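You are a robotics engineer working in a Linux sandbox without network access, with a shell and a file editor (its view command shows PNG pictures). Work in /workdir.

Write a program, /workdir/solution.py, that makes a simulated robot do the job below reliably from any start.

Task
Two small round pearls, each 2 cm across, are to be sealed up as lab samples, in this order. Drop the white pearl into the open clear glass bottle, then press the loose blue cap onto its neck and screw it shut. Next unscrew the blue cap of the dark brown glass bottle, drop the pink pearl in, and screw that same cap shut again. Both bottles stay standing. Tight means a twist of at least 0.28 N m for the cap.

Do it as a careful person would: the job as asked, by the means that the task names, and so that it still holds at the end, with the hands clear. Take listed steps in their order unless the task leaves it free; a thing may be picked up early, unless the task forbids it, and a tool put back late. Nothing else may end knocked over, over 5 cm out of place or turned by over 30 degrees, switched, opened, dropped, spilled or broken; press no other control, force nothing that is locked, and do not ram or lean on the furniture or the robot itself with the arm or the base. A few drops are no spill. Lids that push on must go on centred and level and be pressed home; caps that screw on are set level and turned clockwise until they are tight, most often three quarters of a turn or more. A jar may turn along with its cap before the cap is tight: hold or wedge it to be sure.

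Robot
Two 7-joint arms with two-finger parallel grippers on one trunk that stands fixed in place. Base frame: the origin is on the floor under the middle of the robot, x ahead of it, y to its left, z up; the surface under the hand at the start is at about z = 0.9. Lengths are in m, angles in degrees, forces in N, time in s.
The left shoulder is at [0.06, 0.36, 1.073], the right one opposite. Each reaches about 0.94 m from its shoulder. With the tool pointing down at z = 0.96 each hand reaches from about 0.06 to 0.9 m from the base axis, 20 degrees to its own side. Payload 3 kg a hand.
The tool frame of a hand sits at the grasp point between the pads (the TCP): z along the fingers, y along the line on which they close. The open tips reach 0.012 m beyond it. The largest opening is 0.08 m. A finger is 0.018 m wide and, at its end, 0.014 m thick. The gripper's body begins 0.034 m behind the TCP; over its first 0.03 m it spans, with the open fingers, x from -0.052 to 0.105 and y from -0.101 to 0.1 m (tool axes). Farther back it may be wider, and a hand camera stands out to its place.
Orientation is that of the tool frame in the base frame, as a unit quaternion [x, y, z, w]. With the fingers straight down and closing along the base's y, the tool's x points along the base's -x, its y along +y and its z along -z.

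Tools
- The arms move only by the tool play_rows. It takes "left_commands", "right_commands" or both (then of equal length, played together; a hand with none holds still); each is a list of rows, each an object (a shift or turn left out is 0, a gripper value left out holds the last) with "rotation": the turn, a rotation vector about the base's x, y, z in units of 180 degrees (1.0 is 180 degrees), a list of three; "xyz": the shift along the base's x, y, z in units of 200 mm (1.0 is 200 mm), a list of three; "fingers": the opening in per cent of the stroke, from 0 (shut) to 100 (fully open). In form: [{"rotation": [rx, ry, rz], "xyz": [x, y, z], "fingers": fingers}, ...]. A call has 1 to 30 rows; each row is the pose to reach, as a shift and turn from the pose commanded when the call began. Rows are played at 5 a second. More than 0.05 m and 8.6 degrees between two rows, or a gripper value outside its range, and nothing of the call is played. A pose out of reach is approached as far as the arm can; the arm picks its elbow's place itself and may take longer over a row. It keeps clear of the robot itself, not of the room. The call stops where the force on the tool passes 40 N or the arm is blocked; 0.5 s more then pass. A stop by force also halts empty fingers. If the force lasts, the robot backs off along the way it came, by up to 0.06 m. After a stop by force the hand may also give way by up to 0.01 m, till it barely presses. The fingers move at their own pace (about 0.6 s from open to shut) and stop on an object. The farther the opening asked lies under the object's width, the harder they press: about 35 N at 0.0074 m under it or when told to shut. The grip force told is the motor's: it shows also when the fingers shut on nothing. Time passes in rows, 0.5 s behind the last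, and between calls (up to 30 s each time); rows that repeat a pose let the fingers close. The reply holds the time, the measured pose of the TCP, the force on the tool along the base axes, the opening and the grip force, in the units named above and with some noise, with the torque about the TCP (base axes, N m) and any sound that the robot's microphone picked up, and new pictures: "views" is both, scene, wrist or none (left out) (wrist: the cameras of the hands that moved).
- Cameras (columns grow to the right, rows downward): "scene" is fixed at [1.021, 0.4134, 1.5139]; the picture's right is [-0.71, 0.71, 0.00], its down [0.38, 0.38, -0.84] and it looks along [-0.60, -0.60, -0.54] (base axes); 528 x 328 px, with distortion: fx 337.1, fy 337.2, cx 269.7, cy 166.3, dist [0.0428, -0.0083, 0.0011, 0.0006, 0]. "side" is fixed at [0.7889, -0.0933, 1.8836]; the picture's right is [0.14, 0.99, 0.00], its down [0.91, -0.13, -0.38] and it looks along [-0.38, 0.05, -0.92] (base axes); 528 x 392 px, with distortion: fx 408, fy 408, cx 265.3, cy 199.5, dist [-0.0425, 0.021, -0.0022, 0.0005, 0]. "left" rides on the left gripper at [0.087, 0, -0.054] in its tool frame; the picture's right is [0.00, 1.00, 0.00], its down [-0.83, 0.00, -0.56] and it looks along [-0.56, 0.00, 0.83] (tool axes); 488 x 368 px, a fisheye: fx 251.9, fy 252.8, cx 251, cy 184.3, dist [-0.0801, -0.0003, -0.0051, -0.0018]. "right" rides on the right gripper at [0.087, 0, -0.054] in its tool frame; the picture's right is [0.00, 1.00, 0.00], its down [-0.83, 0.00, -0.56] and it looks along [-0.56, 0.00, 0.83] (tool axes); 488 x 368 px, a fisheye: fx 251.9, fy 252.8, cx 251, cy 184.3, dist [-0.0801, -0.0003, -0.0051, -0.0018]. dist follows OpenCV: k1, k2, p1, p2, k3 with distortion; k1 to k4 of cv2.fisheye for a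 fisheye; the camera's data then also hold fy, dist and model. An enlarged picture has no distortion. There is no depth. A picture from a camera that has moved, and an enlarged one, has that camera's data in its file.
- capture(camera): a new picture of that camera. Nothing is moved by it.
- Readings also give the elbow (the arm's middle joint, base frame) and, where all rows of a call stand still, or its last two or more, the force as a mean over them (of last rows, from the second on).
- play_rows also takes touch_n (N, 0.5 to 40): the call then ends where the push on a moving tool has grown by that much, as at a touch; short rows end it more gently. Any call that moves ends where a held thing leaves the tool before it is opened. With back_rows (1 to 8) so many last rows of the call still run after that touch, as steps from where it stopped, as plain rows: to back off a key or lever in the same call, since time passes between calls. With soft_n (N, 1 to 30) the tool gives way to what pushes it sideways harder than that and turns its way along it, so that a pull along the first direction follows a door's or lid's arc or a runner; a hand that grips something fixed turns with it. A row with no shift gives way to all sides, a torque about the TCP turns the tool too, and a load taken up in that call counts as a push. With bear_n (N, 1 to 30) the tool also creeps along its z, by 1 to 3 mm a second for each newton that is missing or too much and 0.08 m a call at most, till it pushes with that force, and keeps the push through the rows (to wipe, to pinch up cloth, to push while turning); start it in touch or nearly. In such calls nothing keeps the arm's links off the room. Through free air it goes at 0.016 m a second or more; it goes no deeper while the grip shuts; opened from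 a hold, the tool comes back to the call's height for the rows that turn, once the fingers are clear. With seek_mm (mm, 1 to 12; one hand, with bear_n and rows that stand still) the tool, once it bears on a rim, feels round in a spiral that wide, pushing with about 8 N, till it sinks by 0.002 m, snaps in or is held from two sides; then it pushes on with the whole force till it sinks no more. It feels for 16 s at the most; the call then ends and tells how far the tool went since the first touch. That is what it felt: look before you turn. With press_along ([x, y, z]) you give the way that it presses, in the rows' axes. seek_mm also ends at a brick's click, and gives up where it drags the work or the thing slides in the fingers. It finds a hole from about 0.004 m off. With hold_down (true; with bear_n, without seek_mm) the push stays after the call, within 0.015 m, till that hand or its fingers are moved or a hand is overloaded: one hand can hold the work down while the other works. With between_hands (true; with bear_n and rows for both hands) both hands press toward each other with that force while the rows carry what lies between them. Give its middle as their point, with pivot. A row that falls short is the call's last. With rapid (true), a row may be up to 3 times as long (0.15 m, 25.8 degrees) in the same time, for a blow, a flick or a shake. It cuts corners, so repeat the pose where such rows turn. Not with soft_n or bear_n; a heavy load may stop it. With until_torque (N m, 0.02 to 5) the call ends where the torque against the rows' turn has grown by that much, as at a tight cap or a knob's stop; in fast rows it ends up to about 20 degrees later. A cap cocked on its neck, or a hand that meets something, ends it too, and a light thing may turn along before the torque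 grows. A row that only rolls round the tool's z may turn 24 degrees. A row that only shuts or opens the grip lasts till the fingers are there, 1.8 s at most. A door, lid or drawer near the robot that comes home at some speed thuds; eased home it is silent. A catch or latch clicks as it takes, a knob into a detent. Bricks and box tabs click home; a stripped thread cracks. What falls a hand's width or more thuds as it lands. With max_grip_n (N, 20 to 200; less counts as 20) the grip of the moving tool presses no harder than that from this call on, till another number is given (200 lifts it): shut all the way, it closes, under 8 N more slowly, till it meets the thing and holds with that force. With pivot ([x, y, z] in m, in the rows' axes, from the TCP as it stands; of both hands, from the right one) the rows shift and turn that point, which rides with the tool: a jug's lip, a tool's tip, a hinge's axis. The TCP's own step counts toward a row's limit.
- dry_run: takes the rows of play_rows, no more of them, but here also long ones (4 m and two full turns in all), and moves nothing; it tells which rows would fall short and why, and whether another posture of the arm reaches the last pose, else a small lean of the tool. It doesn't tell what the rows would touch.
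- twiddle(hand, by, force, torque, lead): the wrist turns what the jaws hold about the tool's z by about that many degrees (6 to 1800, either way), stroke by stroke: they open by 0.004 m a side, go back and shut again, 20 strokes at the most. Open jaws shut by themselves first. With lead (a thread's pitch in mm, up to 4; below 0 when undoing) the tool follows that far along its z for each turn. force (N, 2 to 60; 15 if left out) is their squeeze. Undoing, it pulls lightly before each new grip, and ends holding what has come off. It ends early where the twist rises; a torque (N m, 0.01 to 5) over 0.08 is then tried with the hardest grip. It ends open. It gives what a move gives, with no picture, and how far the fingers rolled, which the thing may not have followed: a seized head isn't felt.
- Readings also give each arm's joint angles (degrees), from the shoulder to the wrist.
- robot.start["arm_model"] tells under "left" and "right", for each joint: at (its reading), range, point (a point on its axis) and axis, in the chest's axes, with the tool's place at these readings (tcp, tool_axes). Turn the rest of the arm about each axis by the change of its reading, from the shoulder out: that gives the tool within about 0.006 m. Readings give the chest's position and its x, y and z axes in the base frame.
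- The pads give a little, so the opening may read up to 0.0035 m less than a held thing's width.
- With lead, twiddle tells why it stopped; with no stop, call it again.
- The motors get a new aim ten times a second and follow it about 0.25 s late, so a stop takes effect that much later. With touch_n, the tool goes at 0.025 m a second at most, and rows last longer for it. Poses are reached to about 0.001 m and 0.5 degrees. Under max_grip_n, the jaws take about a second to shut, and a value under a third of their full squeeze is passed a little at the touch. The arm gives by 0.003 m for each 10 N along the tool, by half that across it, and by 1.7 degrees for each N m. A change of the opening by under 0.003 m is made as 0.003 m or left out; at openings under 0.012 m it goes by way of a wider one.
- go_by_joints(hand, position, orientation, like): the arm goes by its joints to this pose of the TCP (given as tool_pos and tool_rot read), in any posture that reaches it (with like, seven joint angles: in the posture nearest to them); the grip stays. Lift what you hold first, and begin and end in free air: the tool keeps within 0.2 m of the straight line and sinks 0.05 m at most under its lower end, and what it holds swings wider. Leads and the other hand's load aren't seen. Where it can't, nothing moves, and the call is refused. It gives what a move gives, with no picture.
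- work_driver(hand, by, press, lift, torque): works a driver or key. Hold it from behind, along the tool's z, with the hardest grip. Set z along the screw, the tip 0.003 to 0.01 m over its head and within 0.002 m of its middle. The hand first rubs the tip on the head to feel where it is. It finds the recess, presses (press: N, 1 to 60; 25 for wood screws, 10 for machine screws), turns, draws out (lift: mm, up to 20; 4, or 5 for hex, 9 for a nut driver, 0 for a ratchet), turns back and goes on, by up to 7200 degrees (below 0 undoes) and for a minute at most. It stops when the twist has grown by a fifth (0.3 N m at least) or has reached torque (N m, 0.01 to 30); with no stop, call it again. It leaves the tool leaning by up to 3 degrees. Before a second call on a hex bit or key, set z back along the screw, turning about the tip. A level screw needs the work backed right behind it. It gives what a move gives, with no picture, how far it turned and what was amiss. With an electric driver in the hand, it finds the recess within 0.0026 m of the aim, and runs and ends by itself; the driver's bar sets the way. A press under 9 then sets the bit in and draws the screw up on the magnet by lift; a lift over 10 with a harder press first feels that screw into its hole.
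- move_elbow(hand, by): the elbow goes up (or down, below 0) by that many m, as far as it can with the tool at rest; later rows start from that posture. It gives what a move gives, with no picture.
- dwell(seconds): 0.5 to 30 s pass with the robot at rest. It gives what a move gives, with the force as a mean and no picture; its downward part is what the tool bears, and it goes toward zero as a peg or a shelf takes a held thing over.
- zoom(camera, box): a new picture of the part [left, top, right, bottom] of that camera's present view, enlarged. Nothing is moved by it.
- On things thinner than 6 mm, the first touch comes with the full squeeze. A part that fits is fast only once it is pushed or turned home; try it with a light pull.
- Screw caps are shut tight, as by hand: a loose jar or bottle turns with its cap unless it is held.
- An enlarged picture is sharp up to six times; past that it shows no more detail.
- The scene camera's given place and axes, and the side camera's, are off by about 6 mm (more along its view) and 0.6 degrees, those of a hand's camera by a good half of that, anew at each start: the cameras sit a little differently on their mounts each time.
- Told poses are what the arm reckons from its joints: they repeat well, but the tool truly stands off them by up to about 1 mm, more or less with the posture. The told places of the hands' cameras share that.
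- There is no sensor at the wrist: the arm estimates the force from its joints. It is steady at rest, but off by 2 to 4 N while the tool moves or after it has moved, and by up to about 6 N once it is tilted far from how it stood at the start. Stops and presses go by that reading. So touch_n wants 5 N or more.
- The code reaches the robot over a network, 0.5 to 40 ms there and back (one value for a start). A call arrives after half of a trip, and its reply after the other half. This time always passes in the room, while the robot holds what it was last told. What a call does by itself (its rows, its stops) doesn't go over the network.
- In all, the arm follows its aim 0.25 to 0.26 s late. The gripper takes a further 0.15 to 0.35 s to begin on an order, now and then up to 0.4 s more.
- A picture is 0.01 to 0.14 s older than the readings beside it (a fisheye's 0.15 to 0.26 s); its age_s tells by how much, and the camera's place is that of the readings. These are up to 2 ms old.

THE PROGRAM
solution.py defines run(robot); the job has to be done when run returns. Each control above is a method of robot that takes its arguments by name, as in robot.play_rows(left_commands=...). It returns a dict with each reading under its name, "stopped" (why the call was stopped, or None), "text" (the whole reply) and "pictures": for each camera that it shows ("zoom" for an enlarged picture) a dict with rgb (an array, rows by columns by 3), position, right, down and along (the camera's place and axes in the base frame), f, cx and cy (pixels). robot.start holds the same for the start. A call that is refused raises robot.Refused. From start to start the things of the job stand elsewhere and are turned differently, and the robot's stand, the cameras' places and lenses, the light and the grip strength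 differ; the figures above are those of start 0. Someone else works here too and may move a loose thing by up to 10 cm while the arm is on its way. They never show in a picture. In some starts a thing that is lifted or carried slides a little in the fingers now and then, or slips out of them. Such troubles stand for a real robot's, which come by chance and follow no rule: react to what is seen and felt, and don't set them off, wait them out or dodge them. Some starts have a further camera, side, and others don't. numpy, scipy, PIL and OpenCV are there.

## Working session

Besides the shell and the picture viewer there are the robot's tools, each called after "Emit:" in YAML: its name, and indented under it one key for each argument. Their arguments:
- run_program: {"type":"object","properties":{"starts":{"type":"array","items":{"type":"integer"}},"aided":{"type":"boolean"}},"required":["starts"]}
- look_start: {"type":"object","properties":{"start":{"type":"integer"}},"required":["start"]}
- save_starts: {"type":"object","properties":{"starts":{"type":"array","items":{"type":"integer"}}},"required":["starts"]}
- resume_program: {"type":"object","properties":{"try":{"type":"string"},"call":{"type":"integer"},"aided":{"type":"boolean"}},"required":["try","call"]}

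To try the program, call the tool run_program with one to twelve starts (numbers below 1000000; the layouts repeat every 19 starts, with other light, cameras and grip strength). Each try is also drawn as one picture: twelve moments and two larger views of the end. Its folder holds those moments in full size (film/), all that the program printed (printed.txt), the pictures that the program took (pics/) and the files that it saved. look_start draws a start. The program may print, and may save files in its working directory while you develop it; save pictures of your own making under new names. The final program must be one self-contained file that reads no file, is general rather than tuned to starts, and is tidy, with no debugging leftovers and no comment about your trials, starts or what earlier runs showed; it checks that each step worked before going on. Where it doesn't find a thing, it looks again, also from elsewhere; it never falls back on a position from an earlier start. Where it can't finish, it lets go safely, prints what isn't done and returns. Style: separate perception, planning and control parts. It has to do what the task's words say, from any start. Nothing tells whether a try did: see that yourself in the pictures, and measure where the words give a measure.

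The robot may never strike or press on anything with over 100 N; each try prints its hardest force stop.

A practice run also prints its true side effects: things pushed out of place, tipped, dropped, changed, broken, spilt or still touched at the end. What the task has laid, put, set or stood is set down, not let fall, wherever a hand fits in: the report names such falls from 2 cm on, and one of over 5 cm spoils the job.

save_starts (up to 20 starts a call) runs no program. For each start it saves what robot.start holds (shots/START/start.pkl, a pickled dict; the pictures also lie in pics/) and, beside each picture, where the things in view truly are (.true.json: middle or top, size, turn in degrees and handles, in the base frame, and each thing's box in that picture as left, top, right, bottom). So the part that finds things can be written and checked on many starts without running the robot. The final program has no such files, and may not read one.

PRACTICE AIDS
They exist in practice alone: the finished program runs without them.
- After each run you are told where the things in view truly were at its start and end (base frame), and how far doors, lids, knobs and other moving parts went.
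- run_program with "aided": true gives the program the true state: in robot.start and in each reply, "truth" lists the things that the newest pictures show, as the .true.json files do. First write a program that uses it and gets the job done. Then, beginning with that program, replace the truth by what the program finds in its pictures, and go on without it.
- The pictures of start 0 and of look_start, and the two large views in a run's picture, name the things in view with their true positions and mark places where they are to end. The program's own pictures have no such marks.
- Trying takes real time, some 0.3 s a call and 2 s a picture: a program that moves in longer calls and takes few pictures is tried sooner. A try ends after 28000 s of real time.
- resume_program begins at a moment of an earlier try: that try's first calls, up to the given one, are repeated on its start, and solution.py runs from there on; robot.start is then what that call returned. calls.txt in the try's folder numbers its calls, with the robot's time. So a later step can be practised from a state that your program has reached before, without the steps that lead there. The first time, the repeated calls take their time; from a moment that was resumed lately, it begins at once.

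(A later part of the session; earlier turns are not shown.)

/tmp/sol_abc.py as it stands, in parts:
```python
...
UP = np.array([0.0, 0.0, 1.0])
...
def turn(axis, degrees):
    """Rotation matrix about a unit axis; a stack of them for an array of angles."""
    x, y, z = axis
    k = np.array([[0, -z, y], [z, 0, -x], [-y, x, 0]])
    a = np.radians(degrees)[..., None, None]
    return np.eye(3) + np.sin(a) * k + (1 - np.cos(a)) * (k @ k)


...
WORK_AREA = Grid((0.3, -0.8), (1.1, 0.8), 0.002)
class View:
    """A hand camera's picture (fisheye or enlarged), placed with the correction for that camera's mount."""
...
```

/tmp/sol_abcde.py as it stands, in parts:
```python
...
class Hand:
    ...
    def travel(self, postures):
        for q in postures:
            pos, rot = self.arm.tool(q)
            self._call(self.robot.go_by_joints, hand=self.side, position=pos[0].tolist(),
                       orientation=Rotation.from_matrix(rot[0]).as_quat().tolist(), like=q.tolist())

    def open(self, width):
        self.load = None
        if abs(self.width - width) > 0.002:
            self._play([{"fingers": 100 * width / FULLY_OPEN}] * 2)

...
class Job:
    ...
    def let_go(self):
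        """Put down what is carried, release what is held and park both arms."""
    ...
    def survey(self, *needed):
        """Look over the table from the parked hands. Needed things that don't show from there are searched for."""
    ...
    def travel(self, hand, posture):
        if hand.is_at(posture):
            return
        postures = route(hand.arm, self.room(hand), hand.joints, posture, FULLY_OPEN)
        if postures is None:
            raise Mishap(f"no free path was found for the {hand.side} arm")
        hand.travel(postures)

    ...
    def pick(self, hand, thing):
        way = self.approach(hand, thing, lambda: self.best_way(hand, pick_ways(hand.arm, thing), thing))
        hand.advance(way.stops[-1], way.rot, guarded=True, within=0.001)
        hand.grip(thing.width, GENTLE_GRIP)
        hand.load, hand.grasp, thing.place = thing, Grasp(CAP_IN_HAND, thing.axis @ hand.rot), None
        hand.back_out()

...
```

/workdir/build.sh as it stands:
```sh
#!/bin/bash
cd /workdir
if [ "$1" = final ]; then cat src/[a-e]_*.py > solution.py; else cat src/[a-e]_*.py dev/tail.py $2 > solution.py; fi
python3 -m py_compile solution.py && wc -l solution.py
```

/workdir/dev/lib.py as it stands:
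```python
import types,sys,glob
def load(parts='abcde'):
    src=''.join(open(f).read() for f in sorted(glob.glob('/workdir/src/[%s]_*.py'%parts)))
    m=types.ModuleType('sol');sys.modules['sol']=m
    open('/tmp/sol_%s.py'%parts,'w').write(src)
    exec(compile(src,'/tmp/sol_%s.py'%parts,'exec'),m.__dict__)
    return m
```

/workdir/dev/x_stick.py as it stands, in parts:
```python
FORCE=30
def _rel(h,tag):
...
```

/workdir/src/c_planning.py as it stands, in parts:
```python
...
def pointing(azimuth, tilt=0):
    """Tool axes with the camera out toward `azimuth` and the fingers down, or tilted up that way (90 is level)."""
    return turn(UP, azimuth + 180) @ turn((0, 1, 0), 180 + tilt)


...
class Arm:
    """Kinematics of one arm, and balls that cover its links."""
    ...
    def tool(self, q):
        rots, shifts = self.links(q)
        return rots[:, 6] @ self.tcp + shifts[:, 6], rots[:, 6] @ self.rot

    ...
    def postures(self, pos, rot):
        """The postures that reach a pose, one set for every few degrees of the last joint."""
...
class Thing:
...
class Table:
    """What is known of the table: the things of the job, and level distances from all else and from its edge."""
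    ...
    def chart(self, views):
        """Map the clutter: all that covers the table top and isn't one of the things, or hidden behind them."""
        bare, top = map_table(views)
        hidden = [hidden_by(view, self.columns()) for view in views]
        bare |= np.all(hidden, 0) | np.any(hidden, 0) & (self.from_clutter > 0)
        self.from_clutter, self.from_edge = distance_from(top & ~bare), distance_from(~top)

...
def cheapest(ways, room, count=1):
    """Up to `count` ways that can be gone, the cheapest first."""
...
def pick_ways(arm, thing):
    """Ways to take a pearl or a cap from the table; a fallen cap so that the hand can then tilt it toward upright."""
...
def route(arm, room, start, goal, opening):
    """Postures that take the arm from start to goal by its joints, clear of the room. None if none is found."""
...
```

Emit:
resume_program:
  try: "020_start23"
  call: 238
  aided: true

```text
start 23: the program ran to its end; ended at 372 s after 24 calls; force stops 0; side effects: lab bottle is still touched; picture: runs/021_start23/film.png
truly, at the start (base frame, m): coin pearl middle [0.599, -0.108, 0.906], turned 122.0 degrees; lab bottle top [0.572, 0.087, 0.905], turned -51.0 degrees; lab bottle middle [0.572, 0.087, 0.968], turned -51.0 degrees; lab bottle middle [0.62, 0.343, 0.968], turned 110.0 degrees; coin pearl middle [0.873, 0.126, 0.906], turned -68.0 degrees; lab bottle top [0.62, 0.343, 0.905], turned 110.0 degrees; cap middle [0.62, 0.343, 1.029], turned 110.0 degrees; cap middle [0.71, -0.17, 0.913], turned 90.0 degrees
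truly, at the end (base frame, m): coin pearl middle [0.56, 0.092, 0.911], turned 167.0 degrees; lab bottle top [0.571, 0.087, 0.905], turned -51.0 degrees; lab bottle middle [0.571, 0.087, 0.968], turned -51.0 degrees; lab bottle middle [0.62, 0.344, 0.968], turned 111.0 degrees; coin pearl middle [0.873, 0.126, 0.906], turned -68.0 degrees; cap middle [0.725, 0.172, 0.913], turned 91.0 degrees; flat-nose pliers moving handle middle [0.897, 0.2, 0.905], turned to 5.0 degrees (shut 0.0, open 30.0); flat-nose pliers middle [0.887, 0.228, 0.905], turned 170.0 degrees; cap middle [0.571, 0.087, 1.029], turned 107.0 degrees; round-nose pliers moving handle middle [0.905, 0.285, 0.905], turned to 5.0 degrees (shut 0.0, open 30.0); round-nose pliers middle [0.883, 0.31, 0.905], turned -175.0 degrees; bead mat middle [0.959, 0.05, 0.902], turned 90.0 degrees; blank pendant middle [0.92, 0.42, 0.901], turned 175.0 degrees; weighing dish middle [1.049, 0.17, 0.914], turned 90.0 degrees; blank pendant middle [0.92, 0.47, 0.901], turned 176.0 degrees; resin pendant middle [0.84, -0.14, 0.902], turned 90.0 degrees
truly, parts that move: round-nose pliers moving handle turns from 0 (shut) to 30 (open) degrees: 5 at the start, 5 to 5 on the way, 5 at the end; flat-nose pliers moving handle turns from 0 (shut) to 30 (open) degrees: 5 at the start, 5 to 5 on the way, 5 at the end; eyelet press lever turns from 0 (shut) to 65 (open) degrees: -0 at the start, -0 to -0 on the way, -0 at the end
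grip tcp [0.6211 0.3438 1.0363] w 0.0455 F [ 2.3  0.3 -0.1] cap [0.62, 0.344, 1.033] in [-1.  0.  3.] 0 -119.0
down tcp [0.7184 0.189  0.916 ] w 0.0452 F [ 0.9 -0.6  0.7] cap [0.72, 0.189, 0.913] in [-2. -0.  3.] 0 91.0
open tcp [0.7184 0.189  0.9159] w 0.0662 F [ 1.  -0.6  0.4] cap [0.722, 0.179, 0.914] in [ -1. -11.   2.] 1 91.0
plain lifted tcp [0.7185 0.1893 0.9279] w 0.0662 F [-0.2  0.6  0. ] cap [0.722, 0.179, 0.925] in [ -1. -11.   3.] 1 91.0
[ WARN:0@656.328] global loadsave.cpp:1063 imwrite_ Unsupported depth image for selected encoder is fallbacked to CV_8U.
down 7 tcp [0.7185 0.1891 0.9158] w 0.0662 F [1.  1.4 1.8] cap [0.722, 0.179, 0.913] in [ -1. -11.   3.] 1 91.0
dragged tcp [0.7218 0.1812 0.9146] w 0.0659 F [-2.4  2.6  7.9] cap [0.725, 0.173, 0.919] in [-1. -9. -4.] 18 91.0
drag10 lifted tcp [0.7216 0.18   0.9218] w 0.0662 F [ 0.8  0.7 -1.3] cap [0.725, 0.172, 0.913] in [-1. -9.  9.] 0 91.0
calls 22 robot time 371.5 real 92
```

```bash
cd /workdir && cp runs/021_start23/stuck.png view/a.png; sed -i 's/^FORCE=30/FORCE=20/' dev/x_stick.py && ./build.sh dev dev/x_stick.py
```

```text
1772 solution.py
```

View /workdir/view/a.png

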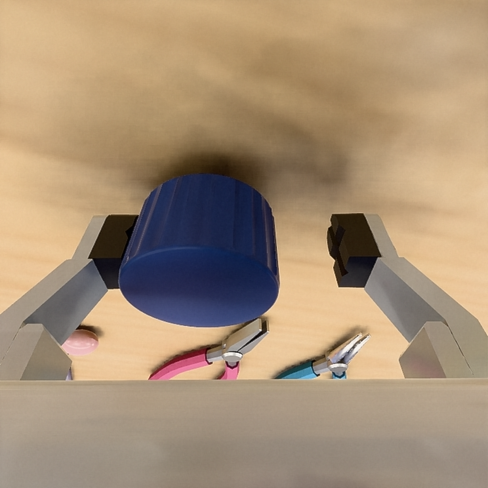

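Emit:
resume_program:
  try: "020_start23"
  call: 238
  aided: true

```text
start 23: the program ran to its end; ended at 364 s after 17 calls; force stops 0; side effects: lab bottle is still touched; picture: runs/022_start23/film.png
truly, at the start (base frame, m): coin pearl middle [0.599, -0.108, 0.906], turned 122.0 degrees; lab bottle top [0.572, 0.087, 0.905], turned -51.0 degrees; lab bottle middle [0.572, 0.087, 0.968], turned -51.0 degrees; lab bottle middle [0.62, 0.343, 0.968], turned 110.0 degrees; coin pearl middle [0.873, 0.126, 0.906], turned -68.0 degrees; lab bottle top [0.62, 0.343, 0.905], turned 110.0 degrees; cap middle [0.62, 0.343, 1.029], turned 110.0 degrees; cap middle [0.71, -0.17, 0.913], turned 90.0 degrees
truly, at the end (base frame, m): lab bottle top [0.571, 0.087, 0.905], turned -51.0 degrees; lab bottle middle [0.571, 0.087, 0.968], turned -51.0 degrees; lab bottle middle [0.62, 0.344, 0.968], turned 111.0 degrees; coin pearl middle [0.873, 0.126, 0.906], turned -68.0 degrees; cap middle [0.719, 0.189, 0.913], turned 91.0 degrees; flat-nose pliers moving handle middle [0.897, 0.2, 0.905], turned to 5.0 degrees (shut 0.0, open 30.0); flat-nose pliers middle [0.887, 0.228, 0.905], turned 170.0 degrees; cap middle [0.571, 0.087, 1.029], turned 107.0 degrees; round-nose pliers moving handle middle [0.905, 0.285, 0.905], turned to 5.0 degrees (shut 0.0, open 30.0); round-nose pliers middle [0.883, 0.31, 0.905], turned -175.0 degrees; bead mat middle [0.959, 0.05, 0.902], turned 90.0 degrees; blank pendant middle [0.92, 0.42, 0.901], turned 175.0 degrees; weighing dish middle [1.049, 0.17, 0.914], turned 90.0 degrees; blank pendant middle [0.92, 0.47, 0.901], turned 176.0 degrees; resin pendant middle [0.84, -0.14, 0.902], turned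 90.0 degrees; blank pendant middle [0.92, 0.52, 0.901], turned -173.0 degrees
truly, parts that move: round-nose pliers moving handle turns from 0 (shut) to 30 (open) degrees: 5 at the start, 5 to 5 on the way, 5 at the end; flat-nose pliers moving handle turns from 0 (shut) to 30 (open) degrees: 5 at the start, 5 to 5 on the way, 5 at the end
grip tcp [0.6211 0.3438 1.0363] w 0.0461 F [ 2.4  0.3 -0.2] cap [0.62, 0.344, 1.033] in [-1.  0.  3.] 0 -119.0
down tcp [0.7181 0.1892 0.9161] w 0.0461 F [ 0.4  0.1 -0.4] cap [0.719, 0.189, 0.913] in [-1. -0.  3.] 0 91.0
open tcp [0.7181 0.1892 0.9161] w 0.0661 F [ 0.4  0.1 -0.6] cap [0.719, 0.189, 0.913] in [-1. -0.  3.] 0 91.0
plain lifted tcp [0.718  0.1892 0.9282] w 0.0661 F [ 1.   0.3 -1.1] cap [0.719, 0.189, 0.913] in [-1. -1. 15.] 0 91.0
calls 15 robot time 363.8 real 57
```

```bash
cd /workdir && ls runs/020_start23; sed -n 286,294p runs/020_start23/calls.txt; grep -h REFUSED runs/*/log.txt | cut -c1-150 | sort | uniq -c | head -20; cat > dev/t11.py <<'EOF'
import sys,pickle,numpy as np
from lib import load
m=load('abc')
st=pickle.load(open('/workdir/shots/23/start.pkl','rb'))
A=[m.Arm(st,s) for s in m.SIDES]
T=[m.Thing('clear',m.OPEN_BOTTLE,0.07,False,place=np.array([0.571,0.09])),m.Thing('brown',m.CAPPED_BOTTLE,0.07,True,place=np.array([0.62,0.346])),m.Thing('pink',m.PINK_PEARL,0.022,place=np.array([0.8724,0.1303])),m.Thing('cap',m.LOOSE_CAP,0.046,place=np.array([0.72,0.19]))]
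t=m.Table(T,np.zeros(m.WORK_AREA.xy.shape[:2]),0)
t.chart([m.View(st['pictures'][c],np.zeros(6)) for c in m.SIDES])
room=t.room(A[1],A[1].rest,T[2])
w=m.cheapest(m.pick_ways(A[0],T[2]),room)[0];print(w.stops,w.postures.round(),w.cost)
t.failed_ways.append(w);T[2].place=np.array([0.8745,0.1277])
w2=m.cheapest(m.pick_ways(A[0],T[2]),room)[0];print(w2.stops,w2.postures.round(),w2.cost)
print(m.route(A[0],t.room(A[1],A[1].rest),w.postures[0],w2.postures[0],0.08))
EOF
cd dev; ls ../shots | tr '\n' ' '; python3 t11.py
```

```text
calls.txt
film
film.png
log.txt
looks.pkl
pics
printed.txt
solution.py
286 397.7 s capture
287 397.7 s capture
288 397.9 s zoom
289 399.3 s play_rows
290 400.7 s play_rows
291 402.3 s go_by_joints
292 404.7 s go_by_joints
293 405.7 s dwell
294 405.7 s capture
      1 [289 399s] REFUSED go_by_joints it found no way there; nothing moved
      1 [319 425s] REFUSED go_by_joints it found no way there; nothing moved
      1 [349 453s] REFUSED go_by_joints it found no way there; nothing moved
      1 [379 479s] REFUSED go_by_joints it found no way there; nothing moved
      1 [421 517s] REFUSED go_by_joints it found no way there; nothing moved
      1 [453 543s] REFUSED go_by_joints it found no way there; nothing moved
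0 1 10 11 12 13 14 15 16 17 18 19 2 20 21 22 23 24 25 26 27 28 29 3 30 31 32 33 34 35 36 37 38 39 4 40 41 42 43 44 45 46 47 48 49 5 50 51 52 53 54 55 56 57 58 59 6 60 61 62 63 64 65 66 67 68 69 7 70 71 72 73 74 75 8 9 [[0.83419756 0.1411807  1.116     ]
 [0.87268926 0.1303     0.95617048]
 [0.87268926 0.1303     0.91617048]] [[18. 44. -3. 51. -3. 71. 17.]
 [19. 47. -4. 52. -2. 66. 17.]
 [19. 53. -4. 51. -1. 62. 17.]
 [19. 61. -5. 45. -0. 60. 17.]
 [19. 63. -5. 47.  0. 56. 17.]] 7.8261040286516925
[[0.83628565 0.13853057 1.116     ]
 [0.8747505  0.12755537 0.95617048]
 [0.8747505  0.12755537 0.91617048]] [[ 14.  45.   3.  49.   2.  71. -15.]
 [ 13.  48.   4.  51.   1.  66. -15.]
 [ 13.  54.   4.  49.   0.  63. -15.]
 [ 13.  62.   5.  42.  -0.  61. -15.]
 [ 13.  64.   5.  45.  -1.  57. -15.]] 8.216192768888408
[array([ 13.71336227,  44.82104448,   2.7039308 ,  49.26780809,
         1.93294187,  71.42747786, -15.        ])]
```

```bash
cd /workdir && cat > dev/x_ref.py <<'EOF'
def _main(robot):
    job=Job(robot);h=job.hands[0]
    for x in job.hands: x.travel([x.arm.rest])
    a=np.array([16, 44, 0, 50, -5, 71, 18.])
    def go(q,tag):
        try:
            h.travel([np.array(q,float)]);print(tag,"ok",h.pos,h.joints)
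        except Mishap as e: print(tag,h.arm.tool(np.array(q,float))[0].round(4),e)
    def at(pos,az,tilt,like):
        P=h.arm.postures(np.array(pos),pointing(az,tilt));return P[np.abs(P-like).sum(1).argmin()]
    go([8,11,-2,77,-1,84,6],"via")
    b=[13.71336227,44.82104448,2.7039308,49.26780809,1.93294187,71.42747786,-15.]
    qa=at([0.8357,0.1412,1.116],180,-15,a) if 0 else a
    go(qa,"a");go(b,"b");go(qa,"a")
    h.open(0.04);go(b,"b narrow");go(qa,"a")
    for d in (0.002,0.005,0.01,0.02,0.04):
        p,R=h.arm.tool(qa);P=h.arm.postures(p[0]+[-d,0,0],R[0]);go(P[np.abs(P-qa).sum(1).argmin()],"in %g"%d);go(qa,"a")
    for d in (0.002,0.005,0.01):
        p,R=h.arm.tool(qa);P=h.arm.postures(p[0]+[d,0,0],R[0]);go(P[np.abs(P-qa).sum(1).argmin()],"out %g"%d);go(qa,"a")
    go(qa,"same");go(qa+[0,0,0,0,0,0,30],"roll")
EOF
./build.sh dev dev/x_ref.py; grep -B3 REFUSED runs/020_start23/log.txt | cut -c1-150 | tail -14
```

```text
1757 solution.py
[374 476s] >> search pink pearl
[378 477s] see pink exp [0.8739 0.1275] range 0.28 [0.874  0.1274] dz 3.4 sh 1.00  true [0.873, 0.126, 0.906] tilt 0 ERR [1.  1.4]
[379 479s] pl l [0.8346, 0.1411, 1.1154] yaw -30.1 F [0.1, -0.1, -0.9] Tz -0.05 0.06 w 0.0452 g 24.0 in [-2 -2  3] t15 y46      
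[379 479s] REFUSED go_by_joints it found no way there; nothing moved
--
[416 513s] >> search pink pearl
[420 514s] see pink exp [0.8742 0.129 ] range 0.29 [0.8744 0.1292] dz 4.9 sh 1.00  true [0.873, 0.126, 0.906] tilt 0 ERR [1.4 3.2]
[421 517s] pl l [0.8358, 0.1387, 1.1142] yaw 135.3 F [0.6, 0.1, 0.0] Tz -0.03 -0.05 w 0.0452 g 24.3 in [0 2 4] t15 y-149      
[421 517s] REFUSED go_by_joints it found no way there; nothing moved
--
[448 540s] >> search pink pearl
[452 541s] see pink exp [0.8741 0.1276] range 0.28 [0.874  0.1277] dz 4.0 sh 1.00  true [0.873, 0.126, 0.906] tilt 0 ERR [1.  1.7]
[453 543s] pl l [0.8333, 0.1423, 1.1152] yaw -30.0 F [0.8, -0.3, -2.8] Tz -0.08 -0.02 w 0.0452 g 24.0 in [-2 -2  3] t15 y46      
[453 543s] REFUSED go_by_joints it found no way there; nothing moved
```

Emit:
run_program:
  starts: [23]
  aided: true

```text
start 23: the program ran to its end; ended at 32 s after 27 calls; force stops 0; side effects: none; picture: runs/023_start23/film.png
truly, at the start (base frame, m): coin pearl middle [0.599, -0.108, 0.906], turned 122.0 degrees; lab bottle top [0.572, 0.087, 0.905], turned -51.0 degrees; lab bottle middle [0.572, 0.087, 0.968], turned -51.0 degrees; lab bottle middle [0.62, 0.343, 0.968], turned 110.0 degrees; coin pearl middle [0.873, 0.126, 0.906], turned -68.0 degrees; lab bottle top [0.62, 0.343, 0.905], turned 110.0 degrees; cap middle [0.62, 0.343, 1.029], turned 110.0 degrees; cap middle [0.71, -0.17, 0.913], turned 90.0 degrees
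truly, at the end (base frame, m): coin pearl middle [0.599, -0.108, 0.906], turned 122.0 degrees; lab bottle top [0.572, 0.087, 0.905], turned -51.0 degrees; lab bottle middle [0.572, 0.087, 0.968], turned -51.0 degrees; lab bottle middle [0.62, 0.343, 0.968], turned 110.0 degrees; coin pearl middle [0.873, 0.126, 0.906], turned -68.0 degrees; lab bottle top [0.62, 0.343, 0.905], turned 110.0 degrees; flat-nose pliers moving handle middle [0.897, 0.2, 0.905], turned to 5.0 degrees (shut 0.0, open 30.0); flat-nose pliers middle [0.887, 0.228, 0.905], turned 170.0 degrees; round-nose pliers moving handle middle [0.905, 0.285, 0.905], turned to 5.0 degrees (shut 0.0, open 30.0); bead mat middle [0.959, 0.05, 0.902], turned 90.0 degrees; round-nose pliers middle [0.883, 0.31, 0.905], turned -175.0 degrees; weighing dish middle [1.049, 0.17, 0.914], turned 90.0 degrees; cap middle [0.62, 0.343, 1.029], turned 110.0 degrees; resin curing lamp power switch middle [1.161, 0.075, 0.998], turned to -26.0 degrees (shut -26.0, open 26.0); blank pendant middle [0.92, 0.42, 0.901], turned 175.0 degrees; resin pendant middle [0.84, -0.14, 0.902], turned 90.0 degrees
truly, parts that move: round-nose pliers moving handle turns from 0 (shut) to 30 (open) degrees: 5 at the start, 5 to 5 on the way, 5 at the end; flat-nose pliers moving handle turns from 0 (shut) to 30 (open) degrees: 5 at the start, 5 to 5 on the way, 5 at the end; resin curing lamp power switch turns from -26 (shut) to 26 (open) degrees: -26 at the start, -26 to -26 on the way, -26 at the end
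via ok [0.695  0.2948 1.27  ] [ 7.5 11.  -1.4 77.2 -1.1 83.9  6.2]
a ok [0.839  0.1518 1.122 ] [15.9 43.9  0.2 50.2 -5.4 70.8 18.2]
b ok [0.8362 0.1396 1.1169] [ 13.8  44.9   2.4  49.    2.1  71.7 -15.1]
a ok [0.839  0.1522 1.1224] [16.3 43.8 -0.7 50.3 -4.5 70.8 17.7]
b narrow ok [0.8366 0.1384 1.1163] [ 13.4  45.5   3.4  48.1   1.5  72.3 -14.8]
a ok [0.8395 0.1524 1.1223] [16.1 44.4 -0.3 49.3 -4.8 71.5 18. ]
in 0.002 ok [0.8373 0.1519 1.1217] [16.2 43.5 -0.3 50.8 -4.8 70.9 18. ]
a ok [0.8394 0.1524 1.1221] [16.1 44.4 -0.3 49.3 -4.7 71.5 17.8]
in 0.005 ok [0.8346 0.1524 1.1215] [16.2 42.4 -0.3 52.8 -4.8 70.  18.1]
a ok [0.8392 0.1519 1.1224] [16.1 44.4 -0.3 49.2 -4.7 71.6 17.9]
in 0.01 ok [0.8295 0.1522 1.1212] [16.3 40.6 -0.3 55.8 -4.9 68.8 18.3]
a ok [0.8396 0.1518 1.1226] [16.1 44.5 -0.3 49.  -4.7 71.6 17.9]
in 0.02 ok [0.8196 0.1521 1.1219] [16.5 37.4 -0.3 61.1 -5.1 66.7 18.7]
a ok [0.8397 0.1518 1.1223] [16.1 44.5 -0.3 49.  -4.7 71.6 17.8]
in 0.04 ok [0.7991 0.1518 1.1215] [17.  31.9 -0.3 70.1 -5.4 63.2 19.5]
a ok [0.8392 0.1517 1.1216] [16.1 44.3 -0.3 49.5 -4.7 71.4 17.9]
out 0.002 ok [0.8413 0.1524 1.1215] [16.1 45.2 -0.3 48.  -4.7 72.  17.8]
a ok [0.8392 0.1517 1.1217] [16.2 44.3 -0.3 49.5 -4.8 71.4 17.9]
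out 0.005 ok [0.844  0.1517 1.1221] [16.  46.5 -0.3 45.5 -4.7 73.1 17.7]
a ok [0.8393 0.1518 1.1226] [16.1 44.4 -0.3 49.1 -4.8 71.6 17.9]
out 0.01 ok [0.8488 0.152  1.1218] [15.9 49.4 -0.3 40.6 -4.6 75.2 17.4]
a ok [0.8394 0.1522 1.1227] [16.1 44.3 -0.3 49.3 -4.8 71.5 17.9]
same ok [0.8392 0.1519 1.1217] [16.1 44.3 -0.3 49.4 -4.8 71.5 17.9]
roll ok [0.8391 0.152  1.122 ] [16.4 44.3 -0.8 49.4 -4.4 71.4 47.7]
calls 27 robot time 31.8 real 49
```

```bash
cd /workdir && cat > dev/x_ref.py <<'EOF'
def _main(robot):
    job=Job(robot);h=job.hands[1]
    job.let_go();job.survey(job.cap)
    job.pick(h,job.cap)
    def go(q,tag):
        try:
            h.travel([np.array(q,float)]);print(tag,"ok",h.pos,h.joints)
        except Mishap as e: print(tag,h.arm.tool(np.array(q,float))[0].round(4),e)
    qa=h.joints
    go(qa,"same");go(qa+[0,0,0,0,0,0,30],"roll");go(qa,"a");go(qa+[0,0,0,0,0,0,90],"roll");go(qa,"a")
    p,R=h.arm.tool(qa)
    for d in (0.01,0.03,0.06):
        P=h.arm.postures(p[0]+[-d,0,0],turn(UP,30)@R[0]);go(P[np.abs(P-qa).sum(1).argmin()],"in %g"%d);go(qa,"a")
    P=h.arm.postures(p[0]+[0,0,-0.04],turn(UP,30)@R[0]);go(P[np.abs(P-qa).sum(1).argmin()],"down");go(qa,"a")
    job.let_go()
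EOF
./build.sh dev dev/x_ref.py; for s in 37 28; do grep -B12 -A14 'PRINT Trying' runs/020_start$s/log.txt | cut -c1-210; echo; done
```

```text
1752 solution.py
[60 58s] >> pick right white pearl
[60 58s] >> approach right white pearl
[61 66s] pl r [0.4804, -0.3958, 1.3225] yaw -0.1 F [0.3, 1.4, 0.8] Tz 0.06 -0.15 w 0.04 g 0.1      
[62 69s] go r [0.7208, -0.2704, 1.1161] yaw -75.3 F [0.6, -1.5, 0.5] Tz 0.1 0.06 w 0.04 g 0.1 q [7, 20, 0, 85, 0, 75, 83]     
[64 70s] see white exp [ 0.7207 -0.2709] range 0.28 [ 0.7193 -0.2708] dz 3.9 sh 1.00  true [0.719, -0.27, 0.906] tilt 0 ERR [ 0.3 -0.8]
[65 72s] pl r [0.7194, -0.271, 0.9542] yaw -74.7 F [-1.3, 0.7, 0.5] Tz 0.14 -0.03 w 0.04 g 0.0      
[67 73s] see white exp [ 0.7193 -0.2708] range 0.13 [ 0.7196 -0.2709] dz 2.7 sh 1.00  true [0.719, -0.27, 0.906] tilt 0 ERR [ 0.6 -0.9]
[67 73s] << approach cost 4.8 az -75 tilt -0
[68 75s] pl r [0.7196, -0.2708, 0.9141] yaw -75.3 F [-0.3, 1.2, -0.3] Tz 0.13 -0.03 w 0.04 g 0.0   {'touch_n': 10}   
[69 78s] pl r [0.7195, -0.2707, 0.9142] yaw -75.3 F [-0.3, 1.1, -0.2] Tz 0.12 -0.02 w 0.0195 g 19.9 in [1 0 8] t0 y-6   {'max_grip_n': 20}   
[70 79s] pl r [0.719, -0.2706, 0.954] yaw -75.3 F [0.2, -0.8, -1.9] Tz 0.11 -0.09 w 0.0195 g 20.2 in [1 0 8] t0 y-6      
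[71 80s] pl r [0.7199, -0.2715, 1.0375] yaw -75.3 F [-0.9, 0.3, -0.4] Tz 0.14 -0.01 w 0.0146 g 0.0     STOP stopped in row 5 (right hand): the held thing left the tool; the commanded pose is now the measured on
[71 80s] PRINT Trying to drop the white pearl into the clear bottle: the right hand was stopped: stopped in row 5 (right hand): the held thing left the tool; the commanded pose is now the measured one.
[71 80s] >> let_go
[72 81s] pl r [0.7207, -0.2714, 1.116] yaw -75.2 F [0.4, -0.3, -2.2] Tz 0.16 -0.09 w 0.0 g 0.1      
[72 81s] PRINT While letting go: the white pearl slipped out of the right hand.
[73 83s] pl r [0.7206, -0.2714, 1.116] yaw -75.2 F [0.4, -0.3, -2.0] Tz 0.15 -0.09 w 0.04 g 0.0      
[74 84s] pl r [0.7209, -0.2704, 1.1162] yaw -75.2 F [-0.1, -1.0, -1.3] Tz 0.15 -0.07 w 0.04 g 0.1      
[75 85s] pl r [0.721, -0.2704, 1.1162] yaw -75.2 F [-0.1, -1.0, -1.3] Tz 0.15 -0.05 w 0.0799 g 0.1      
[76 88s] go r [0.48, -0.396, 1.3225] yaw -0.1 F [-0.9, -0.4, -0.1] Tz 0.13 -0.12 w 0.0799 g 0.0 q [-4, -21, -1, 104, 0, 97, -4]     
[76 88s] >> drop white pearl clear bottle
[76 88s] >> survey clear bottle
[80 89s] see mouth exp [ 0.7461 -0.0343] range 0.61 [ 0.7456 -0.0345] dz -0.9 sh 0.92  true [0.742, -0.034, 0.968] tilt 0 ERR [ 3.6 -0.5]
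[81 89s] see capped exp [0.6382 0.0745] range 0.53 [0.638  0.0744] dz 0.2 sh 1.00   
[82 89s] see cap exp [ 0.7121 -0.2208] range 0.59 [ 0.7118 -0.2209] dz -1.1 sh 0.99 axis [0. 0. 1.]  
[83 89s] see white exp [ 0.906 -0.19 ] range 0.91 NONE   
[84 89s] see white exp [ 0.906 -0.19 ] range 0.72 NONE   
--
[284 451s] pl l [0.6381, 0.076, 1.0363] yaw 150.1 F [0.5, -0.4, 0.3] Tz 0.06 -0.41 w 0.047 g 24.9 in [1 0 3] t0 y136   {'max_grip_n': 30}   
[284 451s] << regrip idle 0.24 [('cap', [0.639, 0.076, 1.033], 136.0, 0), ('lab', [0.639, 0.076, 0.968], 77.0, 0)]
[285 454s] pl l [0.638, 0.0753, 1.0365] yaw -139.9 F [1.0, -1.5, 1.6] Tz 0.08 -0.42 w 0.047 g 25.2 in [ 0 -1  3] t0 y-154      
[285 454s] >> regrip left
[286 455s] pl l [0.6379, 0.0753, 1.0365] yaw -139.9 F [0.8, -1.3, 1.6] Tz 0.08 -0.43 w 0.0601 g 0.0      
[287 458s] pl l [0.6386, 0.076, 1.0357] yaw 150.3 F [1.4, 0.0, 1.4] Tz 0.09 -0.43 w 0.0601 g 0.1      
[288 460s] pl l [0.6382, 0.0756, 1.0361] yaw 150.3 F [0.7, -0.3, 0.7] Tz 0.09 -0.4 w 0.0468 g 25.9 in [0 0 3] t0 y-154   {'max_grip_n': 30}   
[288 460s] << regrip idle 0.26 [('cap', [0.638, 0.076, 1.033], -154.0, 0), ('lab', [0.639, 0.076, 0.968], 77.0, 0)]
[289 463s] pl l [0.6384, 0.0756, 1.0375] yaw -139.9 F [1.5, 0.7, -0.3] Tz -0.05 -0.43 w 0.0468 g 25.4 in [ 0 -1  3] t0 y-85      
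[290 466s] pl l [0.6381, 0.0759, 1.0588] yaw -139.8 F [0.3, 2.7, -0.3] Tz -0.05 -0.41 w 0.0468 g 25.5 in [0 0 3] t0 y-85   {'touch_n': 9}   
[291 466s] pl l [0.6382, 0.0756, 1.0674] yaw -139.8 F [0.6, 1.6, -0.8] Tz -0.11 -0.43 w 0.0469 g 0.0      
[292 467s] pl l [0.6378, 0.0753, 1.077] yaw -139.8 F [-0.3, -0.8, 0.3] Tz -0.01 -0.44 w 0.0407 g 0.0     STOP stopped in row 1 (left hand): the held thing left the tool; the commanded pose is now the measured o
[292 467s] PRINT Trying to unscrew the brown bottle's cap: the left hand was stopped: stopped in row 1 (left hand): the held thing left the tool; the commanded pose is now the measured one.
[292 467s] >> let_go
[293 468s] pl l [0.6396, 0.076, 1.1159] yaw -139.9 F [0.7, -0.5, 1.3] Tz -0.03 -0.45 w 0.006 g 0.0      
[293 468s] PRINT While letting go: the cap slipped out of the left hand.
[294 469s] pl l [0.6395, 0.076, 1.1154] yaw -139.8 F [0.4, 0.3, 2.2] Tz -0.01 -0.46 w 0.0399 g 0.1      
[295 470s] pl l [0.6391, 0.0751, 1.1151] yaw -139.9 F [0.8, 0.5, 1.9] Tz 0.02 -0.45 w 0.0399 g 0.1      
[296 471s] pl l [0.6391, 0.0751, 1.1156] yaw -139.9 F [0.3, 0.1, 1.8] Tz 0.01 -0.45 w 0.0799 g 0.1      
[297 474s] go l [0.4801, 0.3961, 1.3224] yaw -0.0 F [1.8, -0.7, 0.5] Tz 0.07 -0.55 w 0.0799 g 0.0 q [-6, -21, 1, 104, 0, 97, -5]     
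[298 476s] pl r [0.635, 0.075, 0.9574] yaw -174.8 F [1.2, 3.0, -2.1] Tz 0.08 -0.56 w 0.0798 g 0.1      
[299 477s] pl r [0.5997, 0.0723, 0.9574] yaw -174.8 F [-0.2, -0.7, 1.3] Tz 0.05 -0.08 w 0.0798 g 0.0      
[300 479s] pl r [0.5999, 0.0732, 1.0664] yaw -174.9 F [0.7, -0.5, -1.8] Tz 0.08 -0.18 w 0.0798 g 0.0      
[301 480s] pl r [0.5998, 0.071, 1.1457] yaw -174.7 F [0.4, 0.6, -0.4] Tz 0.13 -0.37 w 0.0798 g 0.1      
[302 482s] go r [0.665, -0.1939, 1.2468] yaw 125.8 F [1.8, 1.5, -0.8] Tz 0.03 -0.29 w 0.0798 g 0.1 q [16, -1, 13, 112, -81, 66, -33]     
[303 484s] go r [0.584, -0.3709, 1.2783] yaw 42.8 F [2.9, 2.6, 0.2] Tz 0.05 -0.28 w 0.0798 g 0.1 q [9, -11, 4, 108, -41, 82, -19]     
[304 485s] go r [0.4797, -0.3956, 1.3232] yaw -0.1 F [-0.3, -0.9, 0.2] Tz 0.08 -0.11 w 0.0798 g 0.0 q [-4, -21, 0, 103, 0, 98, -5]     

[170 163s] >> pick right cap
[170 163s] >> approach right cap
[171 165s] pl r [0.4803, -0.3958, 1.3229] yaw 0.1 F [1.6, -0.3, 1.3] Tz 0.21 -0.24 w 0.0655 g 0.0      
[172 167s] go r [0.7105, -0.1716, 1.1156] yaw 105.1 F [0.4, 1.4, 2.2] Tz 0.22 -0.15 w 0.0655 g 0.1 q [3, 23, 17, 81, -7, 77, -85]     
[174 168s] see cap exp [ 0.7106 -0.1716] range 0.27 [ 0.7113 -0.1704] dz 0.8 sh 0.97 axis [0. 0. 1.] true [0.71, -0.17, 0.913] tilt 0 ERR [ 1.3 -0.4]
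[175 170s] pl r [0.7122, -0.1699, 0.9734] yaw 105.1 F [1.7, 1.0, 1.9] Tz 0.21 -0.14 w 0.0655 g 0.0      
[177 171s] see cap exp [ 0.7113 -0.1704] range 0.14 [ 0.7108 -0.1704] dz -0.5 sh 0.97 axis [0. 0. 1.] true [0.71, -0.17, 0.913] tilt 0 ERR [ 0.8 -0.4]
[177 171s] << approach cost 3.0 az 105 tilt -0
[178 174s] pl r [0.7098, -0.1703, 0.9177] yaw 105.0 F [1.2, 1.9, 1.5] Tz 0.24 -0.05 w 0.0655 g 0.1   {'touch_n': 10}   
[179 175s] pl r [0.7115, -0.1706, 0.9179] yaw 105.0 F [1.3, 1.1, 1.3] Tz 0.22 -0.05 w 0.0655 g 0.1      
[180 177s] pl r [0.7114, -0.1704, 0.9181] yaw 105.0 F [1.5, 0.9, 1.5] Tz 0.24 -0.05 w 0.047 g 18.4 in [0 0 5] t0 y90   {'max_grip_n': 20}   
[181 179s] pl r [0.7122, -0.1701, 0.9729] yaw 105.0 F [0.1, 1.0, 1.1] Tz 0.24 -0.1 w 0.041 g 0.0     STOP stopped in row 3 (right hand): the held thing left the tool; the commanded pose is now the measured one 
[181 179s] PRINT Trying to screw the loose cap onto the clear bottle: the right hand was stopped: stopped in row 3 (right hand): the held thing left the tool; the commanded pose is now the measured one.
[181 179s] >> let_go
[182 179s] pl r [0.7122, -0.1701, 0.9729] yaw 105.0 F [0.0, 0.9, 1.1] Tz 0.23 -0.09 w 0.017 g 0.0      
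[182 179s] PRINT While letting go: the cap slipped out of the right hand.
[183 181s] pl r [0.7122, -0.1701, 0.9729] yaw 105.0 F [0.0, 1.1, 0.9] Tz 0.24 -0.1 w 0.04 g 0.1      
[184 181s] pl r [0.7122, -0.1701, 0.9729] yaw 105.0 F [0.1, 1.1, 1.1] Tz 0.22 -0.09 w 0.04 g 0.1      
[185 184s] pl r [0.7099, -0.1711, 1.1165] yaw 105.0 F [0.6, -0.8, 0.6] Tz 0.22 -0.03 w 0.04 g 0.1      
[186 185s] pl r [0.7103, -0.1722, 1.1163] yaw 105.0 F [0.8, -0.2, 0.2] Tz 0.21 -0.05 w 0.08 g 0.1      
[187 187s] go r [0.4795, -0.3961, 1.3227] yaw -0.1 F [0.3, 1.3, 0.9] Tz 0.2 -0.11 w 0.08 g 0.1 q [-6, -21, 0, 104, 0, 97, -5]     
[188 189s] pl l [0.6185, -0.0802, 0.959] yaw 90.0 F [-3.4, 0.1, 1.7] Tz 0.2 -0.11 w 0.08 g 0.0      
[189 190s] pl l [0.6193, -0.0461, 0.958] yaw 90.0 F [-3.6, -0.2, 1.3] Tz 0.19 -0.16 w 0.08 g 0.1      
[190 191s] pl l [0.6194, -0.0452, 1.0662] yaw 90.1 F [-3.6, -0.3, 0.1] Tz 0.16 -0.16 w 0.08 g 0.0      
[191 193s] pl l [0.6192, -0.0458, 1.1466] yaw 90.0 F [-5.2, 0.0, 1.4] Tz 0.34 -0.2 w 0.08 g 0.1      
[192 195s] go l [0.5717, 0.1283, 1.235] yaw 37.0 F [-3.0, 0.2, 0.6] Tz 0.1 -0.08 w 0.08 g 0.0 q [9, -3, 0, 106, 49, 82, 25]     
[193 197s] go l [0.4802, 0.3966, 1.3232] yaw 0.2 F [-0.1, -0.8, -0.5] Tz 0.06 -0.19 w 0.08 g 0.1 q [-4, -21, -1, 104, 0, 97, -4]     
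```

Emit:
run_program:
  starts: [23]
  aided: true

```text
start 23: the program ran to its end; ended at 70 s after 46 calls; force stops 0; side effects: none; picture: runs/024_start23/film.png
truly, at the start (base frame, m): coin pearl middle [0.599, -0.108, 0.906], turned 122.0 degrees; lab bottle top [0.572, 0.087, 0.905], turned -51.0 degrees; lab bottle middle [0.572, 0.087, 0.968], turned -51.0 degrees; lab bottle middle [0.62, 0.343, 0.968], turned 110.0 degrees; coin pearl middle [0.873, 0.126, 0.906], turned -68.0 degrees; lab bottle top [0.62, 0.343, 0.905], turned 110.0 degrees; cap middle [0.62, 0.343, 1.029], turned 110.0 degrees; cap middle [0.71, -0.17, 0.913], turned 90.0 degrees
truly, at the end (base frame, m): coin pearl middle [0.599, -0.108, 0.906], turned 122.0 degrees; lab bottle top [0.572, 0.087, 0.905], turned -51.0 degrees; lab bottle middle [0.572, 0.087, 0.968], turned -51.0 degrees; lab bottle middle [0.62, 0.343, 0.968], turned 110.0 degrees; coin pearl middle [0.873, 0.126, 0.906], turned -68.0 degrees; lab bottle top [0.62, 0.343, 0.905], turned 110.0 degrees; cap middle [0.62, 0.343, 1.029], turned 110.0 degrees
truly, parts that move: flat-nose pliers moving handle turns from 0 (shut) to 30 (open) degrees: 5 at the start, 5 to 5 on the way, 5 at the end
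same ok [ 0.7104 -0.175   1.1163] [ 13.9  22.3   2.6  81.4  -1.4  76.5 -58.3]
roll ok [ 0.7098 -0.1751  1.116 ] [ 14.   22.2   2.5  81.5  -1.2  76.6 -28.8]
a ok [ 0.7101 -0.1753  1.1157] [ 11.   22.3   6.1  81.6  -2.8  76.4 -57.3]
roll ok [ 0.7102 -0.1754  1.1159] [13.9 22.3  2.6 81.4 -1.4 76.7 31.3]
a ok [ 0.7101 -0.1752  1.1158] [ 11.8  22.3   5.2  81.5  -2.5  76.5 -57.6]
in 0.01 ok [ 0.6997 -0.1752  1.1157] [  8.9  20.2   9.   84.9  -3.9  75.1 -86.1]
a ok [ 0.71   -0.1749  1.1158] [ 11.5  22.4   5.6  81.3  -2.5  76.8 -57.7]
in 0.03 ok [ 0.6796 -0.1757  1.1154] [  8.6  16.4   9.5  90.5  -3.4  73.4 -86. ]
a ok [ 0.7099 -0.1751  1.1161] [ 11.1  22.5   6.1  81.2  -2.8  76.9 -57.9]
in 0.06 ok [ 0.6501 -0.1755  1.1156] [ 13.9  10.9   3.9  97.9  -1.2  71.4 -86.7]
a ok [ 0.71   -0.1749  1.1163] [ 15.4  22.2   0.8  81.4  -0.8  76.5 -58.7]
down ok [ 0.7101 -0.1752  1.0759] [ 16.5  22.8  -0.6  86.6  -0.2  70.7 -88.8]
a ok [ 0.71   -0.1755  1.1161] [ 13.8  22.2   2.6  81.6  -1.4  76.4 -58.5]
calls 46 robot time 69.6 real 131
```

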